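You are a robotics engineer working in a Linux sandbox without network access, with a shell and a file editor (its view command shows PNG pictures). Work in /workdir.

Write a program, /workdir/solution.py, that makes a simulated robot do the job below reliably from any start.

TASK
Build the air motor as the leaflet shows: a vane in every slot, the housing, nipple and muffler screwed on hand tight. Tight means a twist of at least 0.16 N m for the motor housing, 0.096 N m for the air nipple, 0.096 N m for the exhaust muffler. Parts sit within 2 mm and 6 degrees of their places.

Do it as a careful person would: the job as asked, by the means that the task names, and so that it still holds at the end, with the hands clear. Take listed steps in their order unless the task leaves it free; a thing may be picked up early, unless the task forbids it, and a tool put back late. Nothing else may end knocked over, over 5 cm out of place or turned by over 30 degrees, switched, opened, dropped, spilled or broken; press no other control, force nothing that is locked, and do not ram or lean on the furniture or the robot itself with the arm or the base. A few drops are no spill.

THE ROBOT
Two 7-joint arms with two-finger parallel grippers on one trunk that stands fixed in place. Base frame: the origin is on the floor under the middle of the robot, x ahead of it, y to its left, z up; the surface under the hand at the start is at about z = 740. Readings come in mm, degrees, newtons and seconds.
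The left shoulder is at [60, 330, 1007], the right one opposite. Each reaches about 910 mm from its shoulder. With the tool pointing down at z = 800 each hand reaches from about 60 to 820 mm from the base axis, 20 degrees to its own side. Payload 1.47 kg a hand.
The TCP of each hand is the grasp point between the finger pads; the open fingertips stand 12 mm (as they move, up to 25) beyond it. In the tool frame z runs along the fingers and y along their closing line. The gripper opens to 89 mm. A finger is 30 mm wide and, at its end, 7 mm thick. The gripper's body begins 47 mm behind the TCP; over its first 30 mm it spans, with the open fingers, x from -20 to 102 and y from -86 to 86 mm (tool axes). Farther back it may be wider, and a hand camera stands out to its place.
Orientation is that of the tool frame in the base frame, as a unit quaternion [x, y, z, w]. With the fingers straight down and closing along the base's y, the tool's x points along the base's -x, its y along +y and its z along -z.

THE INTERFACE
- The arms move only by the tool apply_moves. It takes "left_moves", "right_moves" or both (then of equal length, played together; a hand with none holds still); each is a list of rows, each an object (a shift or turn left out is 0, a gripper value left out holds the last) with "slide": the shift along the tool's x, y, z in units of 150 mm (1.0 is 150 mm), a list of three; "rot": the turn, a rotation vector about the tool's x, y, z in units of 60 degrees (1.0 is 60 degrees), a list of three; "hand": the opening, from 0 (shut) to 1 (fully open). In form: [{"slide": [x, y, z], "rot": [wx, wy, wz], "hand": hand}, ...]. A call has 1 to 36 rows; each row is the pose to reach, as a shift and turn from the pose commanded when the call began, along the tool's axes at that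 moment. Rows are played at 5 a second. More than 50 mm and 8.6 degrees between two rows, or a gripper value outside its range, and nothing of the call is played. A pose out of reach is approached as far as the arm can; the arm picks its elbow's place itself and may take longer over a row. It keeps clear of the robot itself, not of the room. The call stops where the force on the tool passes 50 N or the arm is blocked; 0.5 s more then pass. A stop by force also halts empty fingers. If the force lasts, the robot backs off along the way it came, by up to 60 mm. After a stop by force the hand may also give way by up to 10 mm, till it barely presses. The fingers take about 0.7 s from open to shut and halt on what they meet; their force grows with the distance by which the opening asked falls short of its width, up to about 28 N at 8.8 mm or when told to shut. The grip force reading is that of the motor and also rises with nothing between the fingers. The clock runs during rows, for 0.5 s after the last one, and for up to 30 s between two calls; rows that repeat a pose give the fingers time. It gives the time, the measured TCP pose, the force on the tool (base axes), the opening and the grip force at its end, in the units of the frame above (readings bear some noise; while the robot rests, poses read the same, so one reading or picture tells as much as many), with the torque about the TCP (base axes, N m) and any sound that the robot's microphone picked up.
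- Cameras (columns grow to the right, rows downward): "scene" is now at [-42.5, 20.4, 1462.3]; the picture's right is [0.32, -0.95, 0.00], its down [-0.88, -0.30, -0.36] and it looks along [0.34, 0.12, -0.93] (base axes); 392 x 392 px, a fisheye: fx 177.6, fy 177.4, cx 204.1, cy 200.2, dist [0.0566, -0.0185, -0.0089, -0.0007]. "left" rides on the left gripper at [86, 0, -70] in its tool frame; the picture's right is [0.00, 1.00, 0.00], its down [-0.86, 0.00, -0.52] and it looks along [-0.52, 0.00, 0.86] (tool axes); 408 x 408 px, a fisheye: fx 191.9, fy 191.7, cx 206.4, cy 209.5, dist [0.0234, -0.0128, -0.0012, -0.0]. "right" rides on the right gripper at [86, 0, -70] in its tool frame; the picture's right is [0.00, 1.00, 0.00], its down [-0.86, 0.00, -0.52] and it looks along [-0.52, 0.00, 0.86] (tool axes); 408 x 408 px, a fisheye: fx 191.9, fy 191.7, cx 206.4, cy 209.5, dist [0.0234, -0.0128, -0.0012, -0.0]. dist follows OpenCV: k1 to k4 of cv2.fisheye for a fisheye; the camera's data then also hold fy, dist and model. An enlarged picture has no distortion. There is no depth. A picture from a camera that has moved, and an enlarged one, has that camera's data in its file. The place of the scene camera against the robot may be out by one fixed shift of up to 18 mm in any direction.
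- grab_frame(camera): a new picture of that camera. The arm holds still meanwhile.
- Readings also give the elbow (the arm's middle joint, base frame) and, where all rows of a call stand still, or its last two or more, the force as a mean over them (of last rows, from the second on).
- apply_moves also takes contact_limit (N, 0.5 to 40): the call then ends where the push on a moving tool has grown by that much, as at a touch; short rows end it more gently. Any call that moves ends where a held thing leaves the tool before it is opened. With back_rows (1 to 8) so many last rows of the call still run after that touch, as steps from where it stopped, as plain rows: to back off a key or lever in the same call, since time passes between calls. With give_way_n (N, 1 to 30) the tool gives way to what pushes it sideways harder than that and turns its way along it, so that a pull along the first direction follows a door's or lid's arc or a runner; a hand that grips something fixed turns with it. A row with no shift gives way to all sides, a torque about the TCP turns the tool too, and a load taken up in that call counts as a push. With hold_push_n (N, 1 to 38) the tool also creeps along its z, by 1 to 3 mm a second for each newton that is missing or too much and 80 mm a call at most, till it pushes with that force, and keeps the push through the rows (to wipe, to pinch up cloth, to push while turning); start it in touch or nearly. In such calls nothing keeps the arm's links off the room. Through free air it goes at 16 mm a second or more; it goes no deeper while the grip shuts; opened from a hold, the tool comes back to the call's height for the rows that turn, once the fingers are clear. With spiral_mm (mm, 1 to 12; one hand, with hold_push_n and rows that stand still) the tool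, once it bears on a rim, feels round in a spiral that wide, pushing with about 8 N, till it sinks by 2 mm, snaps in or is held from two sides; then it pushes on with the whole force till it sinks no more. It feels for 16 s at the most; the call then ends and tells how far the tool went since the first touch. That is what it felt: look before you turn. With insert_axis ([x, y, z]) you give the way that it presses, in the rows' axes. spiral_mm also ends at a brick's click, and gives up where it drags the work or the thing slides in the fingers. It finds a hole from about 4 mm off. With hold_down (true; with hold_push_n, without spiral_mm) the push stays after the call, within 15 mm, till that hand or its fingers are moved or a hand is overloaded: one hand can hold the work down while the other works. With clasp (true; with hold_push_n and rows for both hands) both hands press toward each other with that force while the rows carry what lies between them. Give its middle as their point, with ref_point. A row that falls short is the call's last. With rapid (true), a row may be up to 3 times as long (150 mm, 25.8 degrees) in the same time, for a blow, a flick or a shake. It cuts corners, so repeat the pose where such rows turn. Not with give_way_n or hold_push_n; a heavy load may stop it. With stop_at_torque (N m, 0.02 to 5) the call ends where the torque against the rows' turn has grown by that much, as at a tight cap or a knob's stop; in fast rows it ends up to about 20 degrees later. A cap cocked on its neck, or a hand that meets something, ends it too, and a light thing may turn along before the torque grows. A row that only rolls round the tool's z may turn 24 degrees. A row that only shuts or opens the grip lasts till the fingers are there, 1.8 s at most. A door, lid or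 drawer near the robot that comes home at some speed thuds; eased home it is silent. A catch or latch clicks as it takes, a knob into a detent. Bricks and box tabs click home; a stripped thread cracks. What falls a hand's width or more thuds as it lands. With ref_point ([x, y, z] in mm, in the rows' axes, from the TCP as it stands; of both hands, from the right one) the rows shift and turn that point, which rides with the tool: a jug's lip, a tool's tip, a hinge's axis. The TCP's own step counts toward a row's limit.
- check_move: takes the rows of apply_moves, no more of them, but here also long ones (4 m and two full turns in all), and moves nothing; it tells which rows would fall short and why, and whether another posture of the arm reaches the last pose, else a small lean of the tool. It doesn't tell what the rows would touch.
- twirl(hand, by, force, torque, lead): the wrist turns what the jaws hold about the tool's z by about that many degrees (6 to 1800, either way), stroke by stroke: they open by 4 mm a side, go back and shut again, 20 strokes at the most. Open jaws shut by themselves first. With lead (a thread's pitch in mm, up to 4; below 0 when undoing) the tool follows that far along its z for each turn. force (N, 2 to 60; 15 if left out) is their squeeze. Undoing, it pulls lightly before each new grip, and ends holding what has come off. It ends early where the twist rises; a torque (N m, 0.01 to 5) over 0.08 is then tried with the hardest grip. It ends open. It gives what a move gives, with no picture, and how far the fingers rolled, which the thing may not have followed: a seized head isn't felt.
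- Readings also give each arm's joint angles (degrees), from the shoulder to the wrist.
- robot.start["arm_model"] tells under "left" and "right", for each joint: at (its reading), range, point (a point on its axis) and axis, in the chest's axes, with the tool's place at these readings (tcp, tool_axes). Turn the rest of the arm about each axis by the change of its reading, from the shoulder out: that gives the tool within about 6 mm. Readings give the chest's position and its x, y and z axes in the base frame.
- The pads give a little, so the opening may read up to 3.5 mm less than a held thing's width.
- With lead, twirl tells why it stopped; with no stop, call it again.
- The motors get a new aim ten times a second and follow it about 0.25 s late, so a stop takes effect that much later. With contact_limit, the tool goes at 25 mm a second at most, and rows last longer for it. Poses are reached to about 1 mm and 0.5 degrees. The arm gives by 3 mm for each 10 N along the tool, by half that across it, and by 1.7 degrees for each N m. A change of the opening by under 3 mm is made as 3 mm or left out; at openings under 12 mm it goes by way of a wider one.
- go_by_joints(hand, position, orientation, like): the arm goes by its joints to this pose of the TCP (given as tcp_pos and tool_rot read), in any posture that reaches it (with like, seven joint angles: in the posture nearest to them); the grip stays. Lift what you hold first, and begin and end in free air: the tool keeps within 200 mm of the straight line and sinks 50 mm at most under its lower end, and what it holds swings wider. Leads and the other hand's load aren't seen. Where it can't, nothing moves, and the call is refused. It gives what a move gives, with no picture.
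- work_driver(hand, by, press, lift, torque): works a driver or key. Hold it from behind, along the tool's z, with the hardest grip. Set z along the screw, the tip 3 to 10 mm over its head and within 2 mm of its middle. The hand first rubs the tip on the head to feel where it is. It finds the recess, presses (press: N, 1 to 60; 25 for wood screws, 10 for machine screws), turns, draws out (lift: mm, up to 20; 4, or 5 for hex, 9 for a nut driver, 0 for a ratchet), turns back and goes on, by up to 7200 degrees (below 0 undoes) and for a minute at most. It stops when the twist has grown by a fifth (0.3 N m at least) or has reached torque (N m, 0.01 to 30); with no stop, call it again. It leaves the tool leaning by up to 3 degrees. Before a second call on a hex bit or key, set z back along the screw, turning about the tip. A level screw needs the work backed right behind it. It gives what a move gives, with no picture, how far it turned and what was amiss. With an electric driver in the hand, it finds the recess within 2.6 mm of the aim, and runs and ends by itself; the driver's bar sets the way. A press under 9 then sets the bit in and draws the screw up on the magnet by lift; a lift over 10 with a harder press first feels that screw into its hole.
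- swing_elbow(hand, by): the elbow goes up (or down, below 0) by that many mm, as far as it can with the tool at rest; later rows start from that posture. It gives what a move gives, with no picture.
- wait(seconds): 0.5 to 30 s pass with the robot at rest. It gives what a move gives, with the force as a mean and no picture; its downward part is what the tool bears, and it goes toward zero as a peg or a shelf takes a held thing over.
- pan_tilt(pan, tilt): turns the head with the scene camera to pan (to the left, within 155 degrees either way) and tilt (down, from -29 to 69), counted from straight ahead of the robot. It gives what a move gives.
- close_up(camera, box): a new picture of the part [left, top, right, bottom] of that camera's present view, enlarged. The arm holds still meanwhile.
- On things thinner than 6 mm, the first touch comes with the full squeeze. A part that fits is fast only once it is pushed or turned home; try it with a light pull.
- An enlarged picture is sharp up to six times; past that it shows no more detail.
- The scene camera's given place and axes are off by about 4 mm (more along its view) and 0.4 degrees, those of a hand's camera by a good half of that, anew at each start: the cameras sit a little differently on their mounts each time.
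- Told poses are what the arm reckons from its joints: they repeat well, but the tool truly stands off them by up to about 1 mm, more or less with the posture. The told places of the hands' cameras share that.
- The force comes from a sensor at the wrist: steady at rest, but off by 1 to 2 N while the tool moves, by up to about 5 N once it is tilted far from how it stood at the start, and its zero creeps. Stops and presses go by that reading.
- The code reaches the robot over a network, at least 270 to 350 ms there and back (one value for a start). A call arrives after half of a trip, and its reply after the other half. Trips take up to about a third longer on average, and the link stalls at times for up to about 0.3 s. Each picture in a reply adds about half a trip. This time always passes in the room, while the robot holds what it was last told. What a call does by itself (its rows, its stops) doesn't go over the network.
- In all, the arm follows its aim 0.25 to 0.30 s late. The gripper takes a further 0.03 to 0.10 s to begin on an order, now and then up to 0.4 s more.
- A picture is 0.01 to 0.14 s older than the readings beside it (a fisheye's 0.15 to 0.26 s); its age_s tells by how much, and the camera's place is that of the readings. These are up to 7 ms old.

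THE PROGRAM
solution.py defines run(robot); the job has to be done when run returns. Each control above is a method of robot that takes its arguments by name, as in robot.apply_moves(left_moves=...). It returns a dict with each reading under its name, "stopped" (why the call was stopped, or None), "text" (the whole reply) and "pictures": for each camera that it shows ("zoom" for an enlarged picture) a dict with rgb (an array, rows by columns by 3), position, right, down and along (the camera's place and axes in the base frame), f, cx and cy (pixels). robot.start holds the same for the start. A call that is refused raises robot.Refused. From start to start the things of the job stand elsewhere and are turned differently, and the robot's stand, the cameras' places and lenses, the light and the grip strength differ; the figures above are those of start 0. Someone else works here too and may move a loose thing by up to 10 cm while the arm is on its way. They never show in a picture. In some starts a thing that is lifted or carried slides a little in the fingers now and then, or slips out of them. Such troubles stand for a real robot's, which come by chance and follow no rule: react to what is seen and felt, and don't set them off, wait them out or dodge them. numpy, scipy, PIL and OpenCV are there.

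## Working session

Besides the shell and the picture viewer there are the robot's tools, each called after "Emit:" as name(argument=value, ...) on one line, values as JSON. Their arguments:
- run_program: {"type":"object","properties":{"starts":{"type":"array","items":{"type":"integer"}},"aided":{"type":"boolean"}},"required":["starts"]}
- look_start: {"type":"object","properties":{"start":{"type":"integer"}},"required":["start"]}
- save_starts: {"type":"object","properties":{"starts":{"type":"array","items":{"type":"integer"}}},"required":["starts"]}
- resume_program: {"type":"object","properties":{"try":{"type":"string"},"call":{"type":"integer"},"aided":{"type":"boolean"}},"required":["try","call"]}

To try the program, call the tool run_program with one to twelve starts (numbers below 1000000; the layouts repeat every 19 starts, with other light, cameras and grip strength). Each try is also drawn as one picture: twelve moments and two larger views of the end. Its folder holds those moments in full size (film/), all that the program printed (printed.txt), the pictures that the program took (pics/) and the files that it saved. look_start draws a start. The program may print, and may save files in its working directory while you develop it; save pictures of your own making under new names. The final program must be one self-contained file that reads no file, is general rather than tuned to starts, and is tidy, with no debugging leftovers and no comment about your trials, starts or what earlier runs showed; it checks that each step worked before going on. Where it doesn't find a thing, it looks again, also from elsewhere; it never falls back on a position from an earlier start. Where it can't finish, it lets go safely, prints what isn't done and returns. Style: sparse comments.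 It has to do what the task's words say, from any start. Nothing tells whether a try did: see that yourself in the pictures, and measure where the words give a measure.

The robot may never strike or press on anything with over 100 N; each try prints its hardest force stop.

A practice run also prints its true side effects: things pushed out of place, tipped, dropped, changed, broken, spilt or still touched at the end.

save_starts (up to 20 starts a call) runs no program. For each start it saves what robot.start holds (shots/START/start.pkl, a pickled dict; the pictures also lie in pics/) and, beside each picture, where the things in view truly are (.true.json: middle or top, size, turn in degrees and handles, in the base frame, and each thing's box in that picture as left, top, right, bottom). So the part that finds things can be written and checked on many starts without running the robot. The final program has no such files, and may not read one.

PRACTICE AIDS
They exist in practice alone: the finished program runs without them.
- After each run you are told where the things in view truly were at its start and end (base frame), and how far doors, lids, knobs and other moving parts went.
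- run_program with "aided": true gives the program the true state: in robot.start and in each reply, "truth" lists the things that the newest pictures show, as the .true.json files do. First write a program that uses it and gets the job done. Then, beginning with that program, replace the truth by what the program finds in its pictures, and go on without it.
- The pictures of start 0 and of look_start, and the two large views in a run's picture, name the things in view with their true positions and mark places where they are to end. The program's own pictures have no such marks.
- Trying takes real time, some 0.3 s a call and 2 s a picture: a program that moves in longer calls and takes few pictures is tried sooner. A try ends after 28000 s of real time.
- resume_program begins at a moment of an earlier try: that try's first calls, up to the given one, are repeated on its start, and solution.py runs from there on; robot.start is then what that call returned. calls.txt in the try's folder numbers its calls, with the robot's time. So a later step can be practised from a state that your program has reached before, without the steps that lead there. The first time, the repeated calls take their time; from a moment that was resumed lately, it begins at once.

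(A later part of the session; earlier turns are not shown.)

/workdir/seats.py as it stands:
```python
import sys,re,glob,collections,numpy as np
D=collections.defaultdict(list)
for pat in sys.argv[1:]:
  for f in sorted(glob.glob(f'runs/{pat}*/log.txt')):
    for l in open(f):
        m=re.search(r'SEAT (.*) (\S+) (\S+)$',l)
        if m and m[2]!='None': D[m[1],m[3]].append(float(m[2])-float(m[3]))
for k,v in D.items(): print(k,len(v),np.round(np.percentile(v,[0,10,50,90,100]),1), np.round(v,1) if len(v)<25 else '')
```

Emit:
run_program(starts=[46,47,49,50,51,52,53,54,60,67])

```text
start 46: the program ran to its end; ended at 1101 s after 615 calls; force stops 0; side effects: none; picture: runs/032_start46/film.png
truly, at the start (base frame, mm): motor bearing middle [530.0, -183.0, 768.0], turned -90.0 degrees; motor bearing middle [530.0, -239.0, 768.0], turned -90.0 degrees; cylinder liner middle [400.0, 82.0, 758.0], turned 161.0 degrees; slotted rotor middle [463.0, -401.0, 780.0], turned -23.0 degrees; rotor vane middle [410.0, 365.0, 762.0], turned 0.0 degrees; rotor vane middle [410.0, 329.0, 762.0], turned 0.0 degrees; rotor vane middle [410.0, 293.0, 762.0], turned 0.0 degrees; rotor vane middle [410.0, 257.0, 762.0], turned 0.0 degrees; rotor vane middle [410.0, 221.0, 762.0], turned 0.0 degrees; rotor vane middle [410.0, 185.0, 762.0], turned 0.0 degrees; end plate middle [524.0, 392.0, 747.0], turned -101.0 degrees; motor housing middle [357.0, -31.0, 774.0], turned -127.0 degrees; air nipple middle [358.0, -123.0, 748.0], turned -52.0 degrees; exhaust muffler middle [414.0, -228.0, 748.0], turned -55.0 degrees; motor manifold middle [520.0, 30.0, 777.0], turned -90.0 degrees; fuse leaflet middle [726.0, -190.0, 873.0], turned 90.0 degrees
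truly, at the end (base frame, mm): motor bearing middle [522.0, 33.0, 770.0], turned -91.0 degrees; motor bearing middle [522.0, 33.0, 820.0], turned 34.0 degrees; cylinder liner middle [522.0, 33.0, 792.0], turned -87.0 degrees; slotted rotor middle [522.0, 33.0, 806.0], turned 152.0 degrees; rotor vane middle [507.0, 32.0, 792.0], turned -178.0 degrees; rotor vane middle [515.0, 20.0, 792.0], turned -118.0 degrees; rotor vane middle [529.0, 20.0, 792.0], turned -58.0 degrees; rotor vane middle [536.0, 33.0, 792.0], turned 2.0 degrees; rotor vane middle [514.0, 45.0, 792.0], turned -58.0 degrees; end plate middle [522.0, 33.0, 817.0], turned -87.0 degrees; motor housing middle [522.0, 33.0, 797.0], turned 67.0 degrees; air nipple middle [520.0, 99.0, 775.0], turned 46.0 degrees; exhaust muffler middle [524.0, -33.0, 774.0], turned 127.0 degrees; filter lid middle [395.0, 700.0, 754.0], turned -90.0 degrees; oil dipstick middle [535.0, 682.0, 785.0], turned -90.0 degrees; acorn nut middle [465.0, 735.0, 750.0], turned -90.0 degrees
The air motor is built.
steps 17 troubles 1

start 47: the program ran to its end; ended at 1082 s after 603 calls; force stops 0; side effects: none; picture: runs/032_start47/film.png
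truly, at the start (base frame, mm): motor bearing middle [630.0, -283.0, 768.0], turned -90.0 degrees; motor bearing middle [630.0, -339.0, 768.0], turned -90.0 degrees; cylinder liner middle [443.0, -133.0, 758.0], turned 24.0 degrees; slotted rotor middle [528.0, -15.0, 780.0], turned -84.0 degrees; rotor vane middle [510.0, 265.0, 762.0], turned 0.0 degrees; rotor vane middle [510.0, 229.0, 762.0], turned 0.0 degrees; rotor vane middle [510.0, 193.0, 762.0], turned 0.0 degrees; rotor vane middle [510.0, 157.0, 762.0], turned 0.0 degrees; rotor vane middle [510.0, 121.0, 762.0], turned 0.0 degrees; rotor vane middle [510.0, 85.0, 762.0], turned 0.0 degrees; end plate middle [585.0, 191.0, 747.0], turned -4.0 degrees; motor housing middle [492.0, -434.0, 774.0], turned -136.0 degrees; air nipple middle [538.0, -305.0, 748.0], turned -164.0 degrees; exhaust muffler middle [680.0, -346.0, 748.0], turned -125.0 degrees; motor manifold middle [620.0, -70.0, 777.0], turned -90.0 degrees
truly, at the end (base frame, mm): motor bearing middle [619.0, -71.0, 770.0], turned 90.0 degrees; motor bearing middle [619.0, -71.0, 820.0], turned -31.0 degrees; cylinder liner middle [620.0, -71.0, 792.0], turned -89.0 degrees; slotted rotor middle [619.0, -71.0, 806.0], turned -119.0 degrees; end plate middle [620.0, -71.0, 817.0], turned -90.0 degrees; motor housing middle [619.0, -71.0, 797.0], turned 48.0 degrees; air nipple middle [619.0, -5.0, 775.0], turned 60.0 degrees; exhaust muffler middle [619.0, -137.0, 774.0], turned 120.0 degrees; filter lid middle [495.0, 600.0, 754.0], turned -90.0 degrees; filter element middle [495.0, 680.0, 751.0], turned -90.0 degrees; acorn nut middle [565.0, 635.0, 750.0], turned -90.0 degrees; oil dipstick middle [635.0, 582.0, 785.0], turned -90.0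 degrees; acorn nut middle [565.0, 685.0, 750.0], turned -90.0 degrees
The air motor is built.
steps 17 troubles 0

start 49: the program ran to its end; ended at 1276 s after 642 calls; force stops 0; side effects: none; picture: runs/032_start49/film.png
truly, at the start (base frame, mm): motor bearing middle [580.0, -133.0, 768.0], turned -90.0 degrees; motor bearing middle [580.0, -189.0, 768.0], turned -90.0 degrees; cylinder liner middle [373.0, 310.0, 758.0], turned -142.0 degrees; slotted rotor middle [464.0, -292.0, 780.0], turned 69.0 degrees; rotor vane middle [460.0, 415.0, 762.0], turned 0.0 degrees; rotor vane middle [460.0, 379.0, 762.0], turned 0.0 degrees; rotor vane middle [460.0, 343.0, 762.0], turned 0.0 degrees; rotor vane middle [460.0, 307.0, 762.0], turned 0.0 degrees; rotor vane middle [460.0, 271.0, 762.0], turned 0.0 degrees; rotor vane middle [460.0, 235.0, 762.0], turned 0.0 degrees; end plate middle [631.0, 251.0, 747.0], turned 96.0 degrees; motor housing middle [409.0, 80.0, 774.0], turned -23.0 degrees; air nipple middle [499.0, 30.0, 748.0], turned -95.0 degrees; exhaust muffler middle [415.0, -99.0, 748.0], turned 32.0 degrees; motor manifold middle [570.0, 80.0, 777.0], turned -90.0 degrees; fuse leaflet middle [776.0, -140.0, 873.0], turned 90.0 degrees
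truly, at the end (base frame, mm): motor bearing middle [571.0, 80.0, 770.0], turned -90.0 degrees; motor bearing middle [571.0, 80.0, 820.0], turned -166.0 degrees; cylinder liner middle [572.0, 80.0, 792.0], turned -89.0 degrees; slotted rotor middle [571.0, 80.0, 806.0], turned -151.0 degrees; rotor vane middle [556.0, 80.0, 792.0], turned -1.0 degrees; rotor vane middle [564.0, 93.0, 792.0], turned 120.0 degrees; end plate middle [572.0, 80.0, 817.0], turned -89.0 degrees; motor housing middle [571.0, 80.0, 797.0], turned 156.0 degrees; air nipple middle [571.0, 146.0, 775.0], turned 66.0 degrees; exhaust muffler middle [572.0, 14.0, 774.0], turned 125.0 degrees; filter lid middle [445.0, 750.0, 754.0], turned -90.0 degrees; oil dipstick middle [585.0, 732.0, 785.0], turned -90.0 degrees
The air motor is built.
steps 17 troubles 1

start 50: the program ran to its end; ended at 1248 s after 653 calls; force stops 0; side effects: none; picture: runs/032_start50/film.png
truly, at the start (base frame, mm): motor bearing middle [530.0, -233.0, 768.0], turned -90.0 degrees; motor bearing middle [530.0, -289.0, 768.0], turned -90.0 degrees; cylinder liner middle [424.0, 29.0, 758.0], turned 91.0 degrees; slotted rotor middle [414.0, -119.0, 780.0], turned 90.0 degrees; rotor vane middle [410.0, 315.0, 762.0], turned 0.0 degrees; rotor vane middle [410.0, 279.0, 762.0], turned 0.0 degrees; rotor vane middle [410.0, 243.0, 762.0], turned 0.0 degrees; rotor vane middle [410.0, 207.0, 762.0], turned 0.0 degrees; rotor vane middle [410.0, 171.0, 762.0], turned 0.0 degrees; rotor vane middle [410.0, 135.0, 762.0], turned 0.0 degrees; end plate middle [382.0, 384.0, 747.0], turned 131.0 degrees; motor housing middle [349.0, -372.0, 774.0], turned 118.0 degrees; air nipple middle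 [435.0, -459.0, 748.0], turned -67.0 degrees; exhaust muffler middle [377.0, -272.0, 748.0], turned 89.0 degrees; motor manifold middle [520.0, -20.0, 777.0], turned -90.0 degrees; fuse leaflet middle [726.0, -240.0, 873.0], turned 90.0 degrees
truly, at the end (base frame, mm): motor bearing middle [520.0, -20.0, 770.0], turned -90.0 degrees; motor bearing middle [520.0, -20.0, 820.0], turned -44.0 degrees; cylinder liner middle [520.0, -20.0, 792.0], turned -89.0 degrees; slotted rotor middle [519.0, -20.0, 806.0], turned -104.0 degrees; rotor vane middle [506.0, -16.0, 792.0], turned 165.0 degrees; rotor vane middle [509.0, -30.0, 792.0], turned -135.0 degrees; rotor vane middle [530.0, -9.0, 792.0], turned 46.0 degrees; end plate middle [520.0, -20.0, 817.0], turned -89.0 degrees; motor housing middle [520.0, -20.0, 797.0], turned -39.0 degrees; air nipple middle [520.0, 46.0, 775.0], turned 60.0 degrees; exhaust muffler middle [520.0, -86.0, 774.0], turned 116.0 degrees; filter lid middle [395.0, 650.0, 754.0], turned -90.0 degrees; oil dipstick middle [535.0, 632.0, 785.0], turned -90.0 degrees; acorn nut middle [465.0, 685.0, 750.0], turned -90.0 degrees; filter element middle [395.0, 730.0, 751.0], turned -90.0 degrees; acorn nut middle [465.0, 735.0, 750.0], turned -90.0 degrees
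The air motor is built.
steps 17 troubles 2

start 51: the program ran to its end; ended at 1221 s after 649 calls; force stops 0; side effects: none; picture: runs/032_start51/film.png
truly, at the start (base frame, mm): motor bearing middle [630.0, -183.0, 768.0], turned -90.0 degrees; motor bearing middle [630.0, -239.0, 768.0], turned -90.0 degrees; cylinder liner middle [627.0, 205.0, 758.0], turned -91.0 degrees; slotted rotor middle [485.0, -112.0, 780.0], turned 2.0 degrees; rotor vane middle [510.0, 365.0, 762.0], turned 0.0 degrees; rotor vane middle [510.0, 329.0, 762.0], turned 0.0 degrees; rotor vane middle [510.0, 293.0, 762.0], turned 0.0 degrees; rotor vane middle [510.0, 257.0, 762.0], turned 0.0 degrees; rotor vane middle [510.0, 221.0, 762.0], turned 0.0 degrees; rotor vane middle [510.0, 185.0, 762.0], turned 0.0 degrees; end plate middle [615.0, 395.0, 747.0], turned 74.0 degrees; motor housing middle [493.0, 73.0, 774.0], turned -140.0 degrees; air nipple middle [537.0, -193.0, 748.0], turned -162.0 degrees; exhaust muffler middle [653.0, -420.0, 748.0], turned 143.0 degrees; motor manifold middle [620.0, 30.0, 777.0], turned -90.0 degrees
truly, at the end (base frame, mm): motor bearing middle [619.0, 30.0, 770.0], turned -91.0 degrees; motor bearing middle [619.0, 30.0, 820.0], turned -136.0 degrees; cylinder liner middle [620.0, 30.0, 792.0], turned -88.0 degrees; slotted rotor middle [619.0, 30.0, 806.0], turned 179.0 degrees; end plate middle [619.0, 30.0, 817.0], turned -91.0 degrees; motor housing middle [619.0, 30.0, 797.0], turned 50.0 degrees; air nipple middle [619.0, 96.0, 775.0], turned 60.0 degrees; exhaust muffler middle [618.0, -36.0, 774.0], turned 119.0 degrees; filter lid middle [495.0, 700.0, 754.0], turned -90.0 degrees
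The air motor is built.
steps 17 troubles 1

start 52: the program ran to its end; ended at 1539 s after 563 calls; force stops 0; side effects: none; picture: runs/032_start52/film.png
truly, at the start (base frame, mm): motor bearing middle [530.0, -133.0, 768.0], turned -90.0 degrees; motor bearing middle [530.0, -189.0, 768.0], turned -90.0 degrees; cylinder liner middle [330.0, 344.0, 758.0], turned -21.0 degrees; slotted rotor middle [476.0, -66.0, 780.0], turned -107.0 degrees; rotor vane middle [410.0, 415.0, 762.0], turned 0.0 degrees; rotor vane middle [410.0, 379.0, 762.0], turned 0.0 degrees; rotor vane middle [410.0, 343.0, 762.0], turned 0.0 degrees; rotor vane middle [410.0, 307.0, 762.0], turned 0.0 degrees; rotor vane middle [410.0, 271.0, 762.0], turned 0.0 degrees; rotor vane middle [410.0, 235.0, 762.0], turned 0.0 degrees; end plate middle [359.0, 481.0, 747.0], turned 91.0 degrees; motor housing middle [382.0, 32.0, 774.0], turned 170.0 degrees; air nipple middle [381.0, -139.0, 748.0], turned 6.0 degrees; exhaust muffler middle [390.0, -73.0, 748.0], turned 122.0 degrees; motor manifold middle [520.0, 80.0, 777.0], turned -90.0 degrees; fuse leaflet middle [726.0, -140.0, 873.0], turned 90.0 degrees
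truly, at the end (base frame, mm): motor bearing middle [520.0, 80.0, 770.0], turned -90.0 degrees; motor bearing middle [530.0, -189.0, 768.0], turned -90.0 degrees; cylinder liner middle [519.0, 80.0, 792.0], turned -91.0 degrees; slotted rotor middle [520.0, 80.0, 806.0], turned 45.0 degrees; rotor vane middle [480.0, 148.0, 741.0], turned 1.0 degrees; rotor vane middle [505.0, 76.0, 792.0], turned -165.0 degrees; end plate middle [359.0, 481.0, 747.0], turned 91.0 degrees; motor housing middle [382.0, 32.0, 774.0], turned 170.0 degrees; air nipple middle [381.0, -139.0, 748.0], turned 6.0 degrees; exhaust muffler middle [390.0, -73.0, 748.0], turned 122.0 degrees; filter lid middle [395.0, 750.0, 754.0], turned -90.0 degrees; oil dipstick middle [535.0, 732.0, 785.0], turned -90.0 degrees; motor leaflet middle [712.0, 372.0, 873.0], turned -82.0 degrees; acorn nut middle [465.0, 785.0, 750.0], turned -90.0 degrees
Not done: vane 6 and all after it (no hand can get at the vane).
steps 9 troubles 18

start 53: the program ran to its end; ended at 1477 s after 696 calls; force stops 0; side effects: fuse leaflet was pushed out of place; picture: runs/032_start53/film.png
truly, at the start (base frame, mm): motor bearing middle [630.0, -133.0, 768.0], turned -90.0 degrees; motor bearing middle [630.0, -189.0, 768.0], turned -90.0 degrees; cylinder liner middle [569.0, 508.0, 758.0], turned -2.0 degrees; slotted rotor middle [499.0, -6.0, 780.0], turned -41.0 degrees; rotor vane middle [510.0, 415.0, 762.0], turned 0.0 degrees; rotor vane middle [510.0, 379.0, 762.0], turned 0.0 degrees; rotor vane middle [510.0, 343.0, 762.0], turned 0.0 degrees; rotor vane middle [510.0, 307.0, 762.0], turned 0.0 degrees; rotor vane middle [510.0, 271.0, 762.0], turned 0.0 degrees; rotor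 vane middle [510.0, 235.0, 762.0], turned 0.0 degrees; end plate middle [450.0, 128.0, 747.0], turned -140.0 degrees; motor housing middle [505.0, -270.0, 774.0], turned -179.0 degrees; air nipple middle [566.0, -318.0, 748.0], turned 4.0 degrees; exhaust muffler middle [699.0, -145.0, 748.0], turned -3.0 degrees; motor manifold middle [620.0, 80.0, 777.0], turned -90.0 degrees
truly, at the end (base frame, mm): motor bearing middle [614.0, 86.0, 770.0], turned 90.0 degrees; motor bearing middle [630.0, -189.0, 768.0], turned -90.0 degrees; cylinder liner middle [600.0, 91.0, 792.0], turned -125.0 degrees; slotted rotor middle [521.0, 52.0, 780.0], turned 179.0 degrees; rotor vane middle [510.0, 415.0, 762.0], turned 0.0 degrees; rotor vane middle [510.0, 379.0, 762.0], turned 0.0 degrees; rotor vane middle [510.0, 343.0, 762.0], turned 0.0 degrees; end plate middle [450.0, 128.0, 747.0], turned -140.0 degrees; motor housing middle [505.0, -270.0, 774.0], turned -179.0 degrees; air nipple middle [566.0, -318.0, 748.0], turned 4.0 degrees; exhaust muffler middle [671.0, -135.0, 748.0], turned 12.0 degrees; filter lid middle [495.0, 750.0, 754.0], turned -90.0 degrees
Not done: rotor and all after it (the manifold is not where it was).
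steps 3 troubles 12

start 54: the program ran to its end; ended at 1160 s after 640 calls; force stops 0; side effects: none; picture: runs/032_start54/film.png
truly, at the start (base frame, mm): motor bearing middle [530.0, -133.0, 768.0], turned -90.0 degrees; motor bearing middle [530.0, -189.0, 768.0], turned -90.0 degrees; cylinder liner middle [318.0, 320.0, 758.0], turned 69.0 degrees; slotted rotor middle [428.0, -270.0, 780.0], turned -34.0 degrees; rotor vane middle [410.0, 415.0, 762.0], turned 0.0 degrees; rotor vane middle [410.0, 379.0, 762.0], turned 0.0 degrees; rotor vane middle [410.0, 343.0, 762.0], turned 0.0 degrees; rotor vane middle [410.0, 307.0, 762.0], turned 0.0 degrees; rotor vane middle [410.0, 271.0, 762.0], turned 0.0 degrees; rotor vane middle [410.0, 235.0, 762.0], turned 0.0 degrees; end plate middle [362.0, 153.0, 747.0], turned 45.0 degrees; motor housing middle [436.0, -166.0, 774.0], turned 79.0 degrees; air nipple middle [586.0, -268.0, 748.0], turned -33.0 degrees; exhaust muffler middle [549.0, -347.0, 748.0], turned 83.0 degrees; motor manifold middle [520.0, 80.0, 777.0], turned -90.0 degrees; fuse leaflet middle [726.0, -140.0, 873.0], turned 90.0 degrees
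truly, at the end (base frame, mm): motor bearing middle [519.0, 80.0, 770.0], turned 120.0 degrees; motor bearing middle [519.0, 80.0, 820.0], turned -88.0 degrees; cylinder liner middle [519.0, 80.0, 792.0], turned -91.0 degrees; slotted rotor middle [519.0, 80.0, 806.0], turned -105.0 degrees; rotor vane middle [505.0, 83.0, 792.0], turned -15.0 degrees; end plate middle [519.0, 80.0, 817.0], turned -91.0 degrees; motor housing middle [519.0, 80.0, 797.0], turned 79.0 degrees; air nipple middle [519.0, 146.0, 775.0], turned 66.0 degrees; exhaust muffler middle [519.0, 14.0, 774.0], turned 125.0 degrees; filter lid middle [395.0, 750.0, 754.0], turned -90.0 degrees; oil dipstick middle [535.0, 732.0, 785.0], turned -90.0 degrees; motor leaflet middle [707.0, 371.0, 873.0], turned -81.0 degrees
The air motor is built.
steps 17 troubles 0

start 60: the program ran to its end; ended at 1512 s after 727 calls; force stops 0; side effects: none; picture: runs/032_start60/film.png
truly, at the start (base frame, mm): motor bearing middle [730.0, -283.0, 768.0], turned -90.0 degrees; motor bearing middle [730.0, -339.0, 768.0], turned -90.0 degrees; cylinder liner middle [626.0, -14.0, 758.0], turned -176.0 degrees; slotted rotor middle [536.0, -60.0, 780.0], turned -59.0 degrees; rotor vane middle [610.0, 265.0, 762.0], turned 0.0 degrees; rotor vane middle [610.0, 229.0, 762.0], turned 0.0 degrees; rotor vane middle [610.0, 193.0, 762.0], turned 0.0 degrees; rotor vane middle [610.0, 157.0, 762.0], turned 0.0 degrees; end plate middle [758.0, 258.0, 747.0], turned 46.0 degrees; motor housing middle [528.0, -198.0, 774.0], turned -121.0 degrees; air nipple middle [755.0, -181.0, 750.0], turned -97.0 degrees; exhaust muffler middle [631.0, -191.0, 748.0], turned 71.0 degrees
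truly, at the end (base frame, mm): motor bearing middle [692.0, -78.0, 770.0], turned 91.0 degrees; motor bearing middle [692.0, -78.0, 820.0], turned -59.0 degrees; cylinder liner middle [692.0, -77.0, 792.0], turned -90.0 degrees; slotted rotor middle [692.0, -78.0, 806.0], turned -58.0 degrees; end plate middle [692.0, -78.0, 817.0], turned -90.0 degrees; motor housing middle [692.0, -78.0, 797.0], turned -39.0 degrees; air nipple middle [692.0, -12.0, 775.0], turned 170.0 degrees; exhaust muffler middle [693.0, -144.0, 774.0], turned 120.0 degrees; filter lid middle [595.0, 600.0, 754.0], turned -90.0 degrees; filter element middle [595.0, 680.0, 751.0], turned -90.0 degrees
The air motor is built.
steps 17 troubles 0

start 67: the program ran to its end; ended at 789 s after 388 calls; force stops 0; side effects: none; picture: runs/032_start67/film.png
truly, at the start (base frame, mm): motor bearing middle [680.0, -83.0, 768.0], turned -90.0 degrees; motor bearing middle [680.0, -139.0, 768.0], turned -90.0 degrees; cylinder liner middle [572.0, 70.0, 758.0], turned 46.0 degrees; slotted rotor middle [624.0, -232.0, 778.0], turned 22.0 degrees; rotor vane middle [560.0, 465.0, 762.0], turned 0.0 degrees; rotor vane middle [560.0, 429.0, 762.0], turned 0.0 degrees; rotor vane middle [560.0, 393.0, 762.0], turned 0.0 degrees; rotor vane middle [560.0, 357.0, 762.0], turned 0.0 degrees; rotor vane middle [560.0, 321.0, 762.0], turned 0.0 degrees; rotor vane middle [560.0, 285.0, 762.0], turned 0.0 degrees; end plate middle [483.0, 190.0, 747.0], turned -170.0 degrees; motor housing middle [492.0, -141.0, 774.0], turned -80.0 degrees; air nipple middle [603.0, -123.0, 748.0], turned -63.0 degrees; exhaust muffler middle [581.0, -35.0, 748.0], turned -51.0 degrees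; motor manifold middle [670.0, 130.0, 777.0], turned -90.0 degrees
truly, at the end (base frame, mm): motor bearing middle [670.0, 130.0, 770.0], turned -105.0 degrees; motor bearing middle [680.0, -139.0, 768.0], turned -90.0 degrees; cylinder liner middle [669.0, 130.0, 792.0], turned -92.0 degrees; slotted rotor middle [670.0, 130.0, 806.0], turned 30.0 degrees; end plate middle [481.0, 132.0, 747.0], turned -6.0 degrees; motor housing middle [492.0, -141.0, 774.0], turned -80.0 degrees; air nipple middle [603.0, -123.0, 748.0], turned -63.0 degrees; exhaust muffler middle [581.0, -35.0, 748.0], turned -51.0 degrees
Not done: end plate and all after it (the end plate has moved).
steps 10 troubles 12
```

```bash
cd /workdir; for s in 46 49 50 51 52 53 67; do echo "== $s"; grep "TROUBLE" runs/032_start$s/log.txt | cut -c1-130; done; python3 seats.py 032; awk '/===== 10 /{f=1} f' runs/032_start67/log.txt | head -24 | cut -c1-150
```

```text
== 46
[518 938s] TROUBLE the right arm stopped on its way: stopped in row 3 (right hand): the held thing left the tool; the commanded po
== 49
[389 756s] TROUBLE the nipple is not where it was
== 50
[248 476s] TROUBLE the left arm stopped on its way: stopped in row 23 (left hand): the held thing left the tool; the commanded pos
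[410 811s] TROUBLE the right arm fell short of its aim
== 51
[540 1030s] TROUBLE the left arm fell short of its aim
== 52
[135 266s] TROUBLE the left arm stopped on its way: stopped in row 4 (left hand): the held thing left the tool; the commanded pose
[161 356s] TROUBLE the fingers missed the vane
[218 522s] TROUBLE the vane is not where it was
[277 768s] TROUBLE the left arm stopped on its way: stopped in row 4 (left hand): the held thing left the tool; the commanded pose
[292 804s] TROUBLE no hand can get at the vane
[305 852s] TROUBLE no hand can get at the vane
[407 1082s] TROUBLE no hand can get at the vane
[421 1110s] TROUBLE no hand can get at the vane
[434 1144s] TROUBLE no hand can get at the vane
[447 1176s] TROUBLE no hand can get at the vane
[462 1225s] TROUBLE no hand can get at the vane
[475 1258s] TROUBLE no hand can get at the vane
[493 1329s] TROUBLE the vane is not where it was
[507 1360s] TROUBLE no hand can get at the vane
[520 1396s] TROUBLE no hand can get at the vane
[533 1432s] TROUBLE no hand can get at the vane
[548 1485s] TROUBLE no hand can get at the vane
[561 1522s] TROUBLE no hand can get at the vane
== 53
[105 204s] TROUBLE the rotor is not where it was
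[204 491s] TROUBLE the right arm fell short of its aim
[233 590s] TROUBLE the manifold is not where it was
[333 760s] TROUBLE the rotor does not go in
[427 936s] TROUBLE the rotor does not go in
[522 1109s] TROUBLE the rotor does not go in
[549 1163s] TROUBLE the manifold is not where it was
[560 1193s] TROUBLE the manifold is not where it was
[571 1222s] TROUBLE the manifold is not where it was
[582 1251s] TROUBLE the manifold is not where it was
[663 1405s] TROUBLE the rotor does not go in
[687 1451s] TROUBLE the manifold is not where it was
== 67
[275 506s] TROUBLE the left arm stopped on its way: stopped in row 4 (left hand): the held thing left the tool; the commanded pose
[294 543s] TROUBLE the end plate has moved
[299 559s] TROUBLE the end plate has moved
[304 572s] TROUBLE the end plate has moved
[309 587s] TROUBLE the end plate has moved
[319 614s] TROUBLE the left arm stopped on its way: stopped in row 36 (left hand): the held thing left the tool; the commanded pos
[338 657s] TROUBLE the end plate has moved
[369 730s] TROUBLE the end plate has moved
[373 743s] TROUBLE the end plate has moved
[377 756s] TROUBLE the end plate has moved
[381 768s] TROUBLE the end plate has moved
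[385 781s] TROUBLE the end plate has moved
('bearing', '26.0') 10 [-0.1  0.1  0.8  1.   1.1] [ 0.9  0.1  0.9 -0.1  0.8  0.8  0.8  0.9  1.1  0.7]
('liner', '34.0') 10 [-0.4 -0.3 -0.1  0.1  0.3] [-0.  -0.1 -0.3  0.  -0.2 -0.1 -0.1  0.3  0.1 -0.4]
('rotor', '26.6') 10 [-0.6 -0.5  0.5  1.6  1.9] [-0.4  0.6  0.   0.9  0.3  1.2  1.6  1.9 -0.6  0.2]
('vane', '7.6') 53 [-0.8 -0.4  0.7  2.   2.3] 
('end plate', '70.0') 7 [-0.1 -0.   0.2  0.8  1.2] [ 1.2  0.5  0.  -0.1  0.3  0.2  0.2]
('bearing', '76.0') 7 [-0.1 -0.1  0.5  0.8  1.1] [ 0.   0.6  0.2  0.5  1.1  0.5 -0.1]
('housing', '27.3') 7 [-1.3 -0.8 -0.3 -0.1 -0. ] [-0.4 -0.1 -1.3 -0.4 -0.2 -0.  -0.3]
('housing', '22.6') 7 [-0.2 -0.1  0.2  0.3  0.3] [ 0.2  0.  -0.2  0.2  0.3  0.2  0. ]
('nipple', '17.7') 7 [-0.1 -0.   0.   0.2  0.2] [ 0.   0.   0.   0.2 -0.1  0.   0.2]
('nipple', '13.8') 7 [-0.3 -0.1  0.   0.4  0.4] [ 0.   0.4  0.   0.   0.4  0.  -0.3]
('muffler', '17.7') 7 [-0.1 -0.1  0.1  1.   2.2] [ 2.2 -0.  -0.1  0.2  0.2 -0.1  0.1]
('muffler', '13.8') 7 [-0.3 -0.1  0.6  0.9  1.3] [-0.3  0.6  0.4  0.6  0.   0.6  1.3]
[268 491s] ===== 10 end plate
[268 491s] STATE 
[268 491s] plan end plate left [483.08 190.49 772.06] h-5.4 z(0.0,-0.0) [669.26 129.51 842.10] h74.8 z(0.2,-0.0)
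[271 499s] see end plate 0.90 [482.40 190.73 739.96] h9.8 z(-0.0,-0.0) d [-0.7   0.25 -0.02] r [0.  0.  0.2]
[273 503s] down off [-0.19  0.17 -0.24] [-0.1  0.3 -0.1] F [-0.4  0.6 -0.4] 
[274 505s] grip off [-0.09  0.17 -0.04] [-0.1  0.3 -0.1] F [-0.4  0.7 -0.3] 34.0 
[275 505s] STOP stopped in row 4 (left hand): the held thing left the tool; the commanded pose is now the measured one
[275 506s] TROUBLE the left arm stopped on its way: stopped in row 4 (left hand): the held thing left the tool; the commanded pose is now the measured
[282 515s] confirm end plate 0.99 [483.47 192.25 740.98] h-0.0 z(-1.0,-2.1) d [1.01 0.28 0.98] r [177.9   0.   -1.5]
[291 529s] inspect end plate 0.96 [483.54 191.71 745.54] h-0.0 z(-0.3,-0.6) seed [483.47 192.25 740.98]
[291 529s] plan end plate left [483.77 192.13 764.66] h-118.5 z(13.7,25.2) [516.30 132.49 768.82] h-0.0 z(49.3,0.0)
[294 543s] see end plate 0.78 [484.04 191.60 745.60] h-0.0 z(0.3,0.7) d [ 0.49 -0.12  0.06] r [ 1.3 -0.6 -0. ]
[294 543s] TROUBLE the end plate has moved
[296 546s] plan end plate left [484.05 191.63 761.51] h65.6 z(-0.0,-0.0) [542.50 132.44 770.42] h60.0 z(-0.0,-0.0)
[299 559s] see end plate 0.90 [483.04 190.65 745.51] h-0.0 z(0.0,-0.1) d [-0.99 -0.94 -0.09] r [-0.8  0.3 -0. ]
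[299 559s] TROUBLE the end plate has moved
[301 562s] plan end plate left [482.97 191.14 764.64] h-81.1 z(-4.4,28.3) [516.31 132.49 768.62] h0.0 z(49.5,-0.0)
[304 572s] see end plate 0.79 [483.00 192.07 745.39] h-0.0 z(-0.0,1.0) d [-0.04  1.42 -0.12] r [1.1 0.1 0. ]
[304 572s] TROUBLE the end plate has moved
[306 575s] plan end plate left [483.00 192.12 761.30] h92.6 z(0.0,-0.0) [542.49 132.43 770.49] h60.0 z(-0.0,-0.0)
[309 587s] see end plate 0.93 [483.02 189.96 745.45] h0.1 z(-0.2,-0.6) d [ 0.02 -2.11  0.05] r [-1.6  0.2  0.1]
[309 587s] TROUBLE the end plate has moved
[311 590s] plan end plate left [483.01 189.93 761.35] h67.6 z(0.0,0.0) [542.49 132.49 770.38] h-180.0 z(-0.0,-0.0)
[314 598s] see end plate 0.90 [483.13 190.47 745.54] h0.1 z(-0.1,-0.4) d [0.11 0.51 0.1 ] r [ 0.2 -0.1  0. ]
```

```bash
cd /workdir && awk '/===== 3 /{f=1} f' runs/032_start53/log.txt | cut -c1-150 | head -75
```

```text
[102 194s] ===== 3 rotor
[102 194s] STATE 
[102 194s] plan rotor left [499.21 -7.21 819.01] h-116.3 z(-0.0,-0.0) [620.10 80.14 845.90] h-120.1 z(0.0,-0.1)
[105 204s] see rotor 0.01 [496.92 -3.75 740.00] h52.7 z(-0.0,0.0) d [-2.28  3.47  0.  ] r [-0. -0.  4.]
[105 204s] TROUBLE the rotor is not where it was
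[112 216s] confirm rotor 0.50 [528.31 92.19 756.55] h-71.8 z(-52.5,-21.7) d [12.83  8.47 16.55] r [ 65.  -74.4 -27.7]
[113 216s] confirm rotor 0.15 [570.08 7.87 775.03] h-95.0 z(-53.8,4.7) d [70.87 15.08 35.03] r [ 80.3 -87.7 -62. ]
[114 216s] confirm rotor 0.60 [603.66 40.66 776.19] h-0.2 z(-0.2,-57.3) d [-9.82 32.95 36.19] r [91.  -0.3  0.1]
[115 216s] confirm rotor 0.57 [330.22 -68.68 779.44] h89.9 z(53.5,0.1) d [-41.26 -34.4   39.44] r [84.9 84.1 58.4]
[116 216s] confirm rotor 0.44 [669.91 -236.06 749.29] h116.5 z(44.9,3.4) d [ -7.57 -15.78   9.29] r [ 54.7  32.2 117.2]
[117 216s] confirm rotor 0.62 [518.47 -247.57 817.52] h-0.0 z(-0.0,-34.6) d [-37.01  32.71  77.52] r [37.1 -0.   0. ]
[126 263s] inspect rotor 0.21 [487.86 -269.52 827.88] h83.2 z(56.3,-8.1) seed [ 518.47 -247.57  817.52]
[136 286s] inspect rotor 0.41 [609.58 42.50 781.06] h0.2 z(0.2,-57.3) seed [603.66  40.66 776.19]
[141 303s] confirm rotor 0.54 [555.62 72.31 761.65] h-126.4 z(-48.4,29.1) d [ 41.34 -10.51  21.65] r [  27.3 -104.6  -65.4]
[142 303s] confirm rotor 0.30 [570.10 11.09 774.46] h-109.0 z(-49.6,1.0) d [70.89 18.31 34.46] r [  58.  -108.9  -34.8]
[143 303s] confirm rotor 0.59 [617.68 4.84 810.33] h-165.5 z(-14.4,55.5) d [ 43.4  -55.97  70.33] r [ -14.9 -108.3 -100.9]
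[144 303s] confirm rotor 0.61 [613.76 41.08 777.53] h0.5 z(0.5,-57.3) d [ 5.48 32.27 37.53] r [90.6  0.5  0.3]
[145 303s] confirm rotor 0.38 [471.24 -183.90 747.86] h15.7 z(12.0,-43.2) d [18.96 43.29  7.86] r [51.1  6.8 14.8]
[146 303s] confirm rotor 0.35 [618.80 -194.28 767.98] h87.0 z(38.7,-5.8) d [-49.47  18.9   27.98] r [37.9 28.6 84.4]
[156 352s] inspect rotor 0.40 [610.68 42.45 781.66] h0.2 z(0.2,-57.3) seed [613.76  41.08 777.53]
[165 371s] inspect rotor 0.29 [609.72 9.04 780.28] h-179.5 z(-1.1,57.1) seed [617.68   4.84 810.33]
[170 386s] confirm rotor 0.63 [343.72 -151.66 791.24] h69.8 z(47.8,-0.1) d [-39.45 -16.84  51.24] r [122.7  65.7  66. ]
[171 386s] confirm rotor 0.45 [558.33 -286.63 760.65] h97.3 z(56.9,4.1) d [-6.84 10.18 20.65] r [85.9 52.4 97.9]
[172 386s] confirm rotor 0.48 [677.90 -233.63 750.51] h94.1 z(50.8,2.6) d [-9.27  9.18 10.51] r [49.1 49.5 84.9]
[173 386s] confirm rotor 0.55 [672.49 -355.69 749.72] h20.4 z(-0.1,-43.8) d [-2.67 33.13  9.72] r [ 48.6 -13.1  28. ]
[182 420s] inspect rotor 0.19 [320.00 -162.09 762.79] h94.6 z(57.0,4.8) seed [ 343.72 -151.66  791.24]
[191 439s] inspect rotor 0.15 [665.72 -424.45 761.15] h179.5 z(-0.0,56.6) seed [ 672.49 -355.69  749.72]
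[195 450s] confirm rotor 0.70 [511.97 77.53 732.53] h166.4 z(4.9,16.8) d [ -3.94 -10.34  -7.47] r [  4.2  25.6 164.7]
[196 450s] confirm rotor 0.12 [512.68 58.05 762.48] h-3.1 z(-7.2,-56.4) d [13.48 65.27 22.48] r [ 78.8 -26.3  18.4]
[197 450s] confirm rotor 0.49 [537.99 74.04 775.21] h86.3 z(57.1,-3.7) d [-55.1  -17.63  27.21] r [68.8 64.  68.2]
[198 450s] confirm rotor 0.52 [695.35 -89.76 782.10] h-100.1 z(-54.7,-0.2) d [ 9.44 -9.63 42.1 ] r [ 54.2 -96.5 -39.6]
[199 450s] confirm rotor 0.50 [438.68 -226.14 798.12] h74.4 z(55.2,-15.5) d [-37.23 -18.02  58.12] r [75.1 57.  58. ]
[200 450s] confirm rotor 0.47 [558.13 -266.77 758.52] h93.2 z(57.1,2.9) d [ -5.78 -10.64  18.52] r [66.9 67.  75.7]
[204 491s] TROUBLE the right arm fell short of its aim
[208 495s] confirm rotor 0.53 [560.92 59.73 768.20] h52.1 z(44.2,-34.2) d [-18.84  34.71  28.2 ] r [71.2 35.3 43.5]
[209 495s] confirm rotor 0.17 [562.95 18.54 781.81] h-81.0 z(-54.2,-8.7) d [63.74 25.75 41.81] r [ 86.  -73.9 -54.4]
[210 495s] confirm rotor 0.66 [513.84 71.81 740.44] h167.8 z(4.2,24.6) d [ -1.92 -11.21   0.44] r [  2.3  37.7 163.6]
[211 495s] confirm rotor 0.57 [327.27 -28.39 771.69] h77.9 z(53.5,-0.2) d [-44.5    8.59  31.69] r [109.8  62.5  75.4]
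[212 495s] confirm rotor 0.35 [512.56 -224.14 841.80] h-55.4 z(-30.1,-37.4) d [ 52.8    6.84 101.8 ] r [102.4 -68.4  -5.9]
[213 495s] confirm rotor 0.61 [518.78 -246.44 818.75] h-0.1 z(-0.3,-34.7) d [-36.98  34.54  78.75] r [37.3 -0.3 -0.1]
[223 556s] inspect rotor 0.73 [514.29 74.45 740.91] h168.1 z(3.6,23.1) seed [513.84  71.81 740.44]
[223 556s] plan rotor left [519.20 106.28 813.06] h110.0 z(-3.6,-23.1) [620.10 80.14 845.90] h104.9 z(0.0,-0.1)
[226 576s] see rotor 0.89 [514.17 72.14 740.91] h168.2 z(3.8,23.4) d [-0.11 -2.31 -0.  ] r [-0.3  0.3  0.1]
[228 581s] down off [ 0.45 -0.06  0.05] [ 0.2 -0.  -0.1] F [0.1 0.8 1.3] 
[229 582s] grip off [ 0.35 -0.06  0.25] [ 0.2 -0.1 -0.2] F [-0.3  0.5  1.6] 9.6 
[232 590s] slid 0.76 0.77
[232 590s] held rotor 0.76 [619.57 79.13 822.01] h75.1 z(-0.5,-0.3) d [-0.37  0.01 -0.05] r [ 0.1  0.7 -0. ]
[233 590s] see manifold 0.28 [619.30 87.32 740.74] h95.4 z(-0.0,0.1) d [-0.85  7.33  0.44] r [0.  0.  5.5]
[233 590s] TROUBLE the manifold is not where it was
[243 627s] slid 0.2 0.35
[243 627s] held rotor 0.35 [614.11 83.64 817.97] h-164.2 z(-0.6,1.0) d [-0.46 -0.22  3.46] r [ 0.3 -1.3 -0.7]
[244 627s] see manifold 0.58 [614.54 86.51 740.39] h90.2 z(-0.0,0.0) d [ 0.78 -0.25  0.39] r [-0.  -0.   0.1]
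[244 627s] align off [-1.32  0.13 -4.44] [-1.  -0.6  0.6] F [-0.4  0.1 -2.1] 1.43 
[247 632s] slid 0.32 0.73
[247 632s] held rotor 0.73 [614.22 86.30 811.79] h-163.0 z(0.5,-1.4) d [2.67 0.08 4.  ] r [-0.2  2.  -1.7]
[248 632s] see manifold 0.56 [614.39 86.59 740.42] h90.2 z(-0.0,-0.0) d [-0.14  0.08  0.03] r [ 0.  -0.  -0.1]
[248 632s] align off [ 0.68 -0.81  3.91] [1.4 0.5 1.8] F [-0.1  0.1  8.5] 1.26 
[250 635s] see manifold 0.56 [614.33 86.87 740.45] h90.3 z(-0.0,-0.0) d [-0.07  0.28  0.04] r [ 0.  -0.   0.1]
[250 635s] align off [ 1.46 -1.26  3.67] [-0.1 -0.1 -0.5] F [ 0.7  0.2 13.2] 2.14 
[252 637s] see manifold 0.60 [614.39 86.58 740.24] h90.2 z(-0.0,-0.0) d [ 0.06 -0.29 -0.21] r [-0.   0.  -0.1]
[252 637s] align off [-0.12  0.42  2.39] [ 0. -0. -0.] F [-0.2  0.9 17.1] 0.46 
[253 639s] lower off [ 0.48 -1.71 42.59] [-0.   0.1 -0. ] F [ 0.   0.1 -2.3] 67.19 stopped in row 2 (left hand): the force on the tool changed by as m
[255 643s] lower off [ 0.88 -1.71 41.39] [-0.1  0.  -0. ] F [ 0.2 -0.1 -1.2] 65.99 stopped in row 4 (left hand): the force on the tool changed by as m
[257 645s] slid 0.39 0.52
[257 645s] held rotor 0.52 [616.15 81.69 814.59] h-164.2 z(-0.4,1.0) d [-3.33 -0.05 -0.9 ] r [ 0.3 -0.9 -0.5]
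[258 645s] see manifold 0.59 [614.54 86.40 740.30] h90.2 z(-0.0,-0.0) d [ 0.16 -0.18  0.06] r [-0.  0. -0.]
[258 645s] align off [ 1.09 -1.67  6.85] [-1.  -0.3  0.6] F [-0.1  0.1 -2.7] 3.56 
[260 648s] see manifold 0.55 [614.42 86.83 740.58] h90.2 z(-0.0,-0.0) d [-0.13  0.43  0.27] r [-0. -0.  0.]
[260 648s] align off [ 0.13  0.25 -0.53] [ 0.1 -0.3  0. ] F [-0.1  0.2 -2. ] 0.78 
[261 650s] lower off [-0.18 -1.26 41.47] [0.1 0.1 0. ] F [-1.1  0.2 -2. ] 66.07 stopped in row 4 (left hand): the force on the tool changed by as much
[263 655s] lower off [ 0.52 -1.56 35.47] [ 0.1 -0.2  0.2] F [-0.2 -0.1 -1.3] 60.08 stopped in row 7 (left hand): the force on the tool changed by as m
[265 659s] lower off [ 0.12 -1.36 34.77] [-0.   0.4 -0.3] F [-0.5  0.5 -0.6] 59.37 stopped in row 3 (left hand): the force on the tool changed by as m
[267 661s] slid 0.69 0.76
[267 661s] held rotor 0.76 [612.14 87.13 810.05] h-164.0 z(1.2,-1.9) d [ 1.57  0.07 -1.87] r [-0.2  2.3 -0.6]
[268 661s] see manifold 0.61 [614.55 86.78 740.94] h90.3 z(-0.0,-0.0) d [ 0.13 -0.05  0.36] r [ 0.  -0.   0.1]
```

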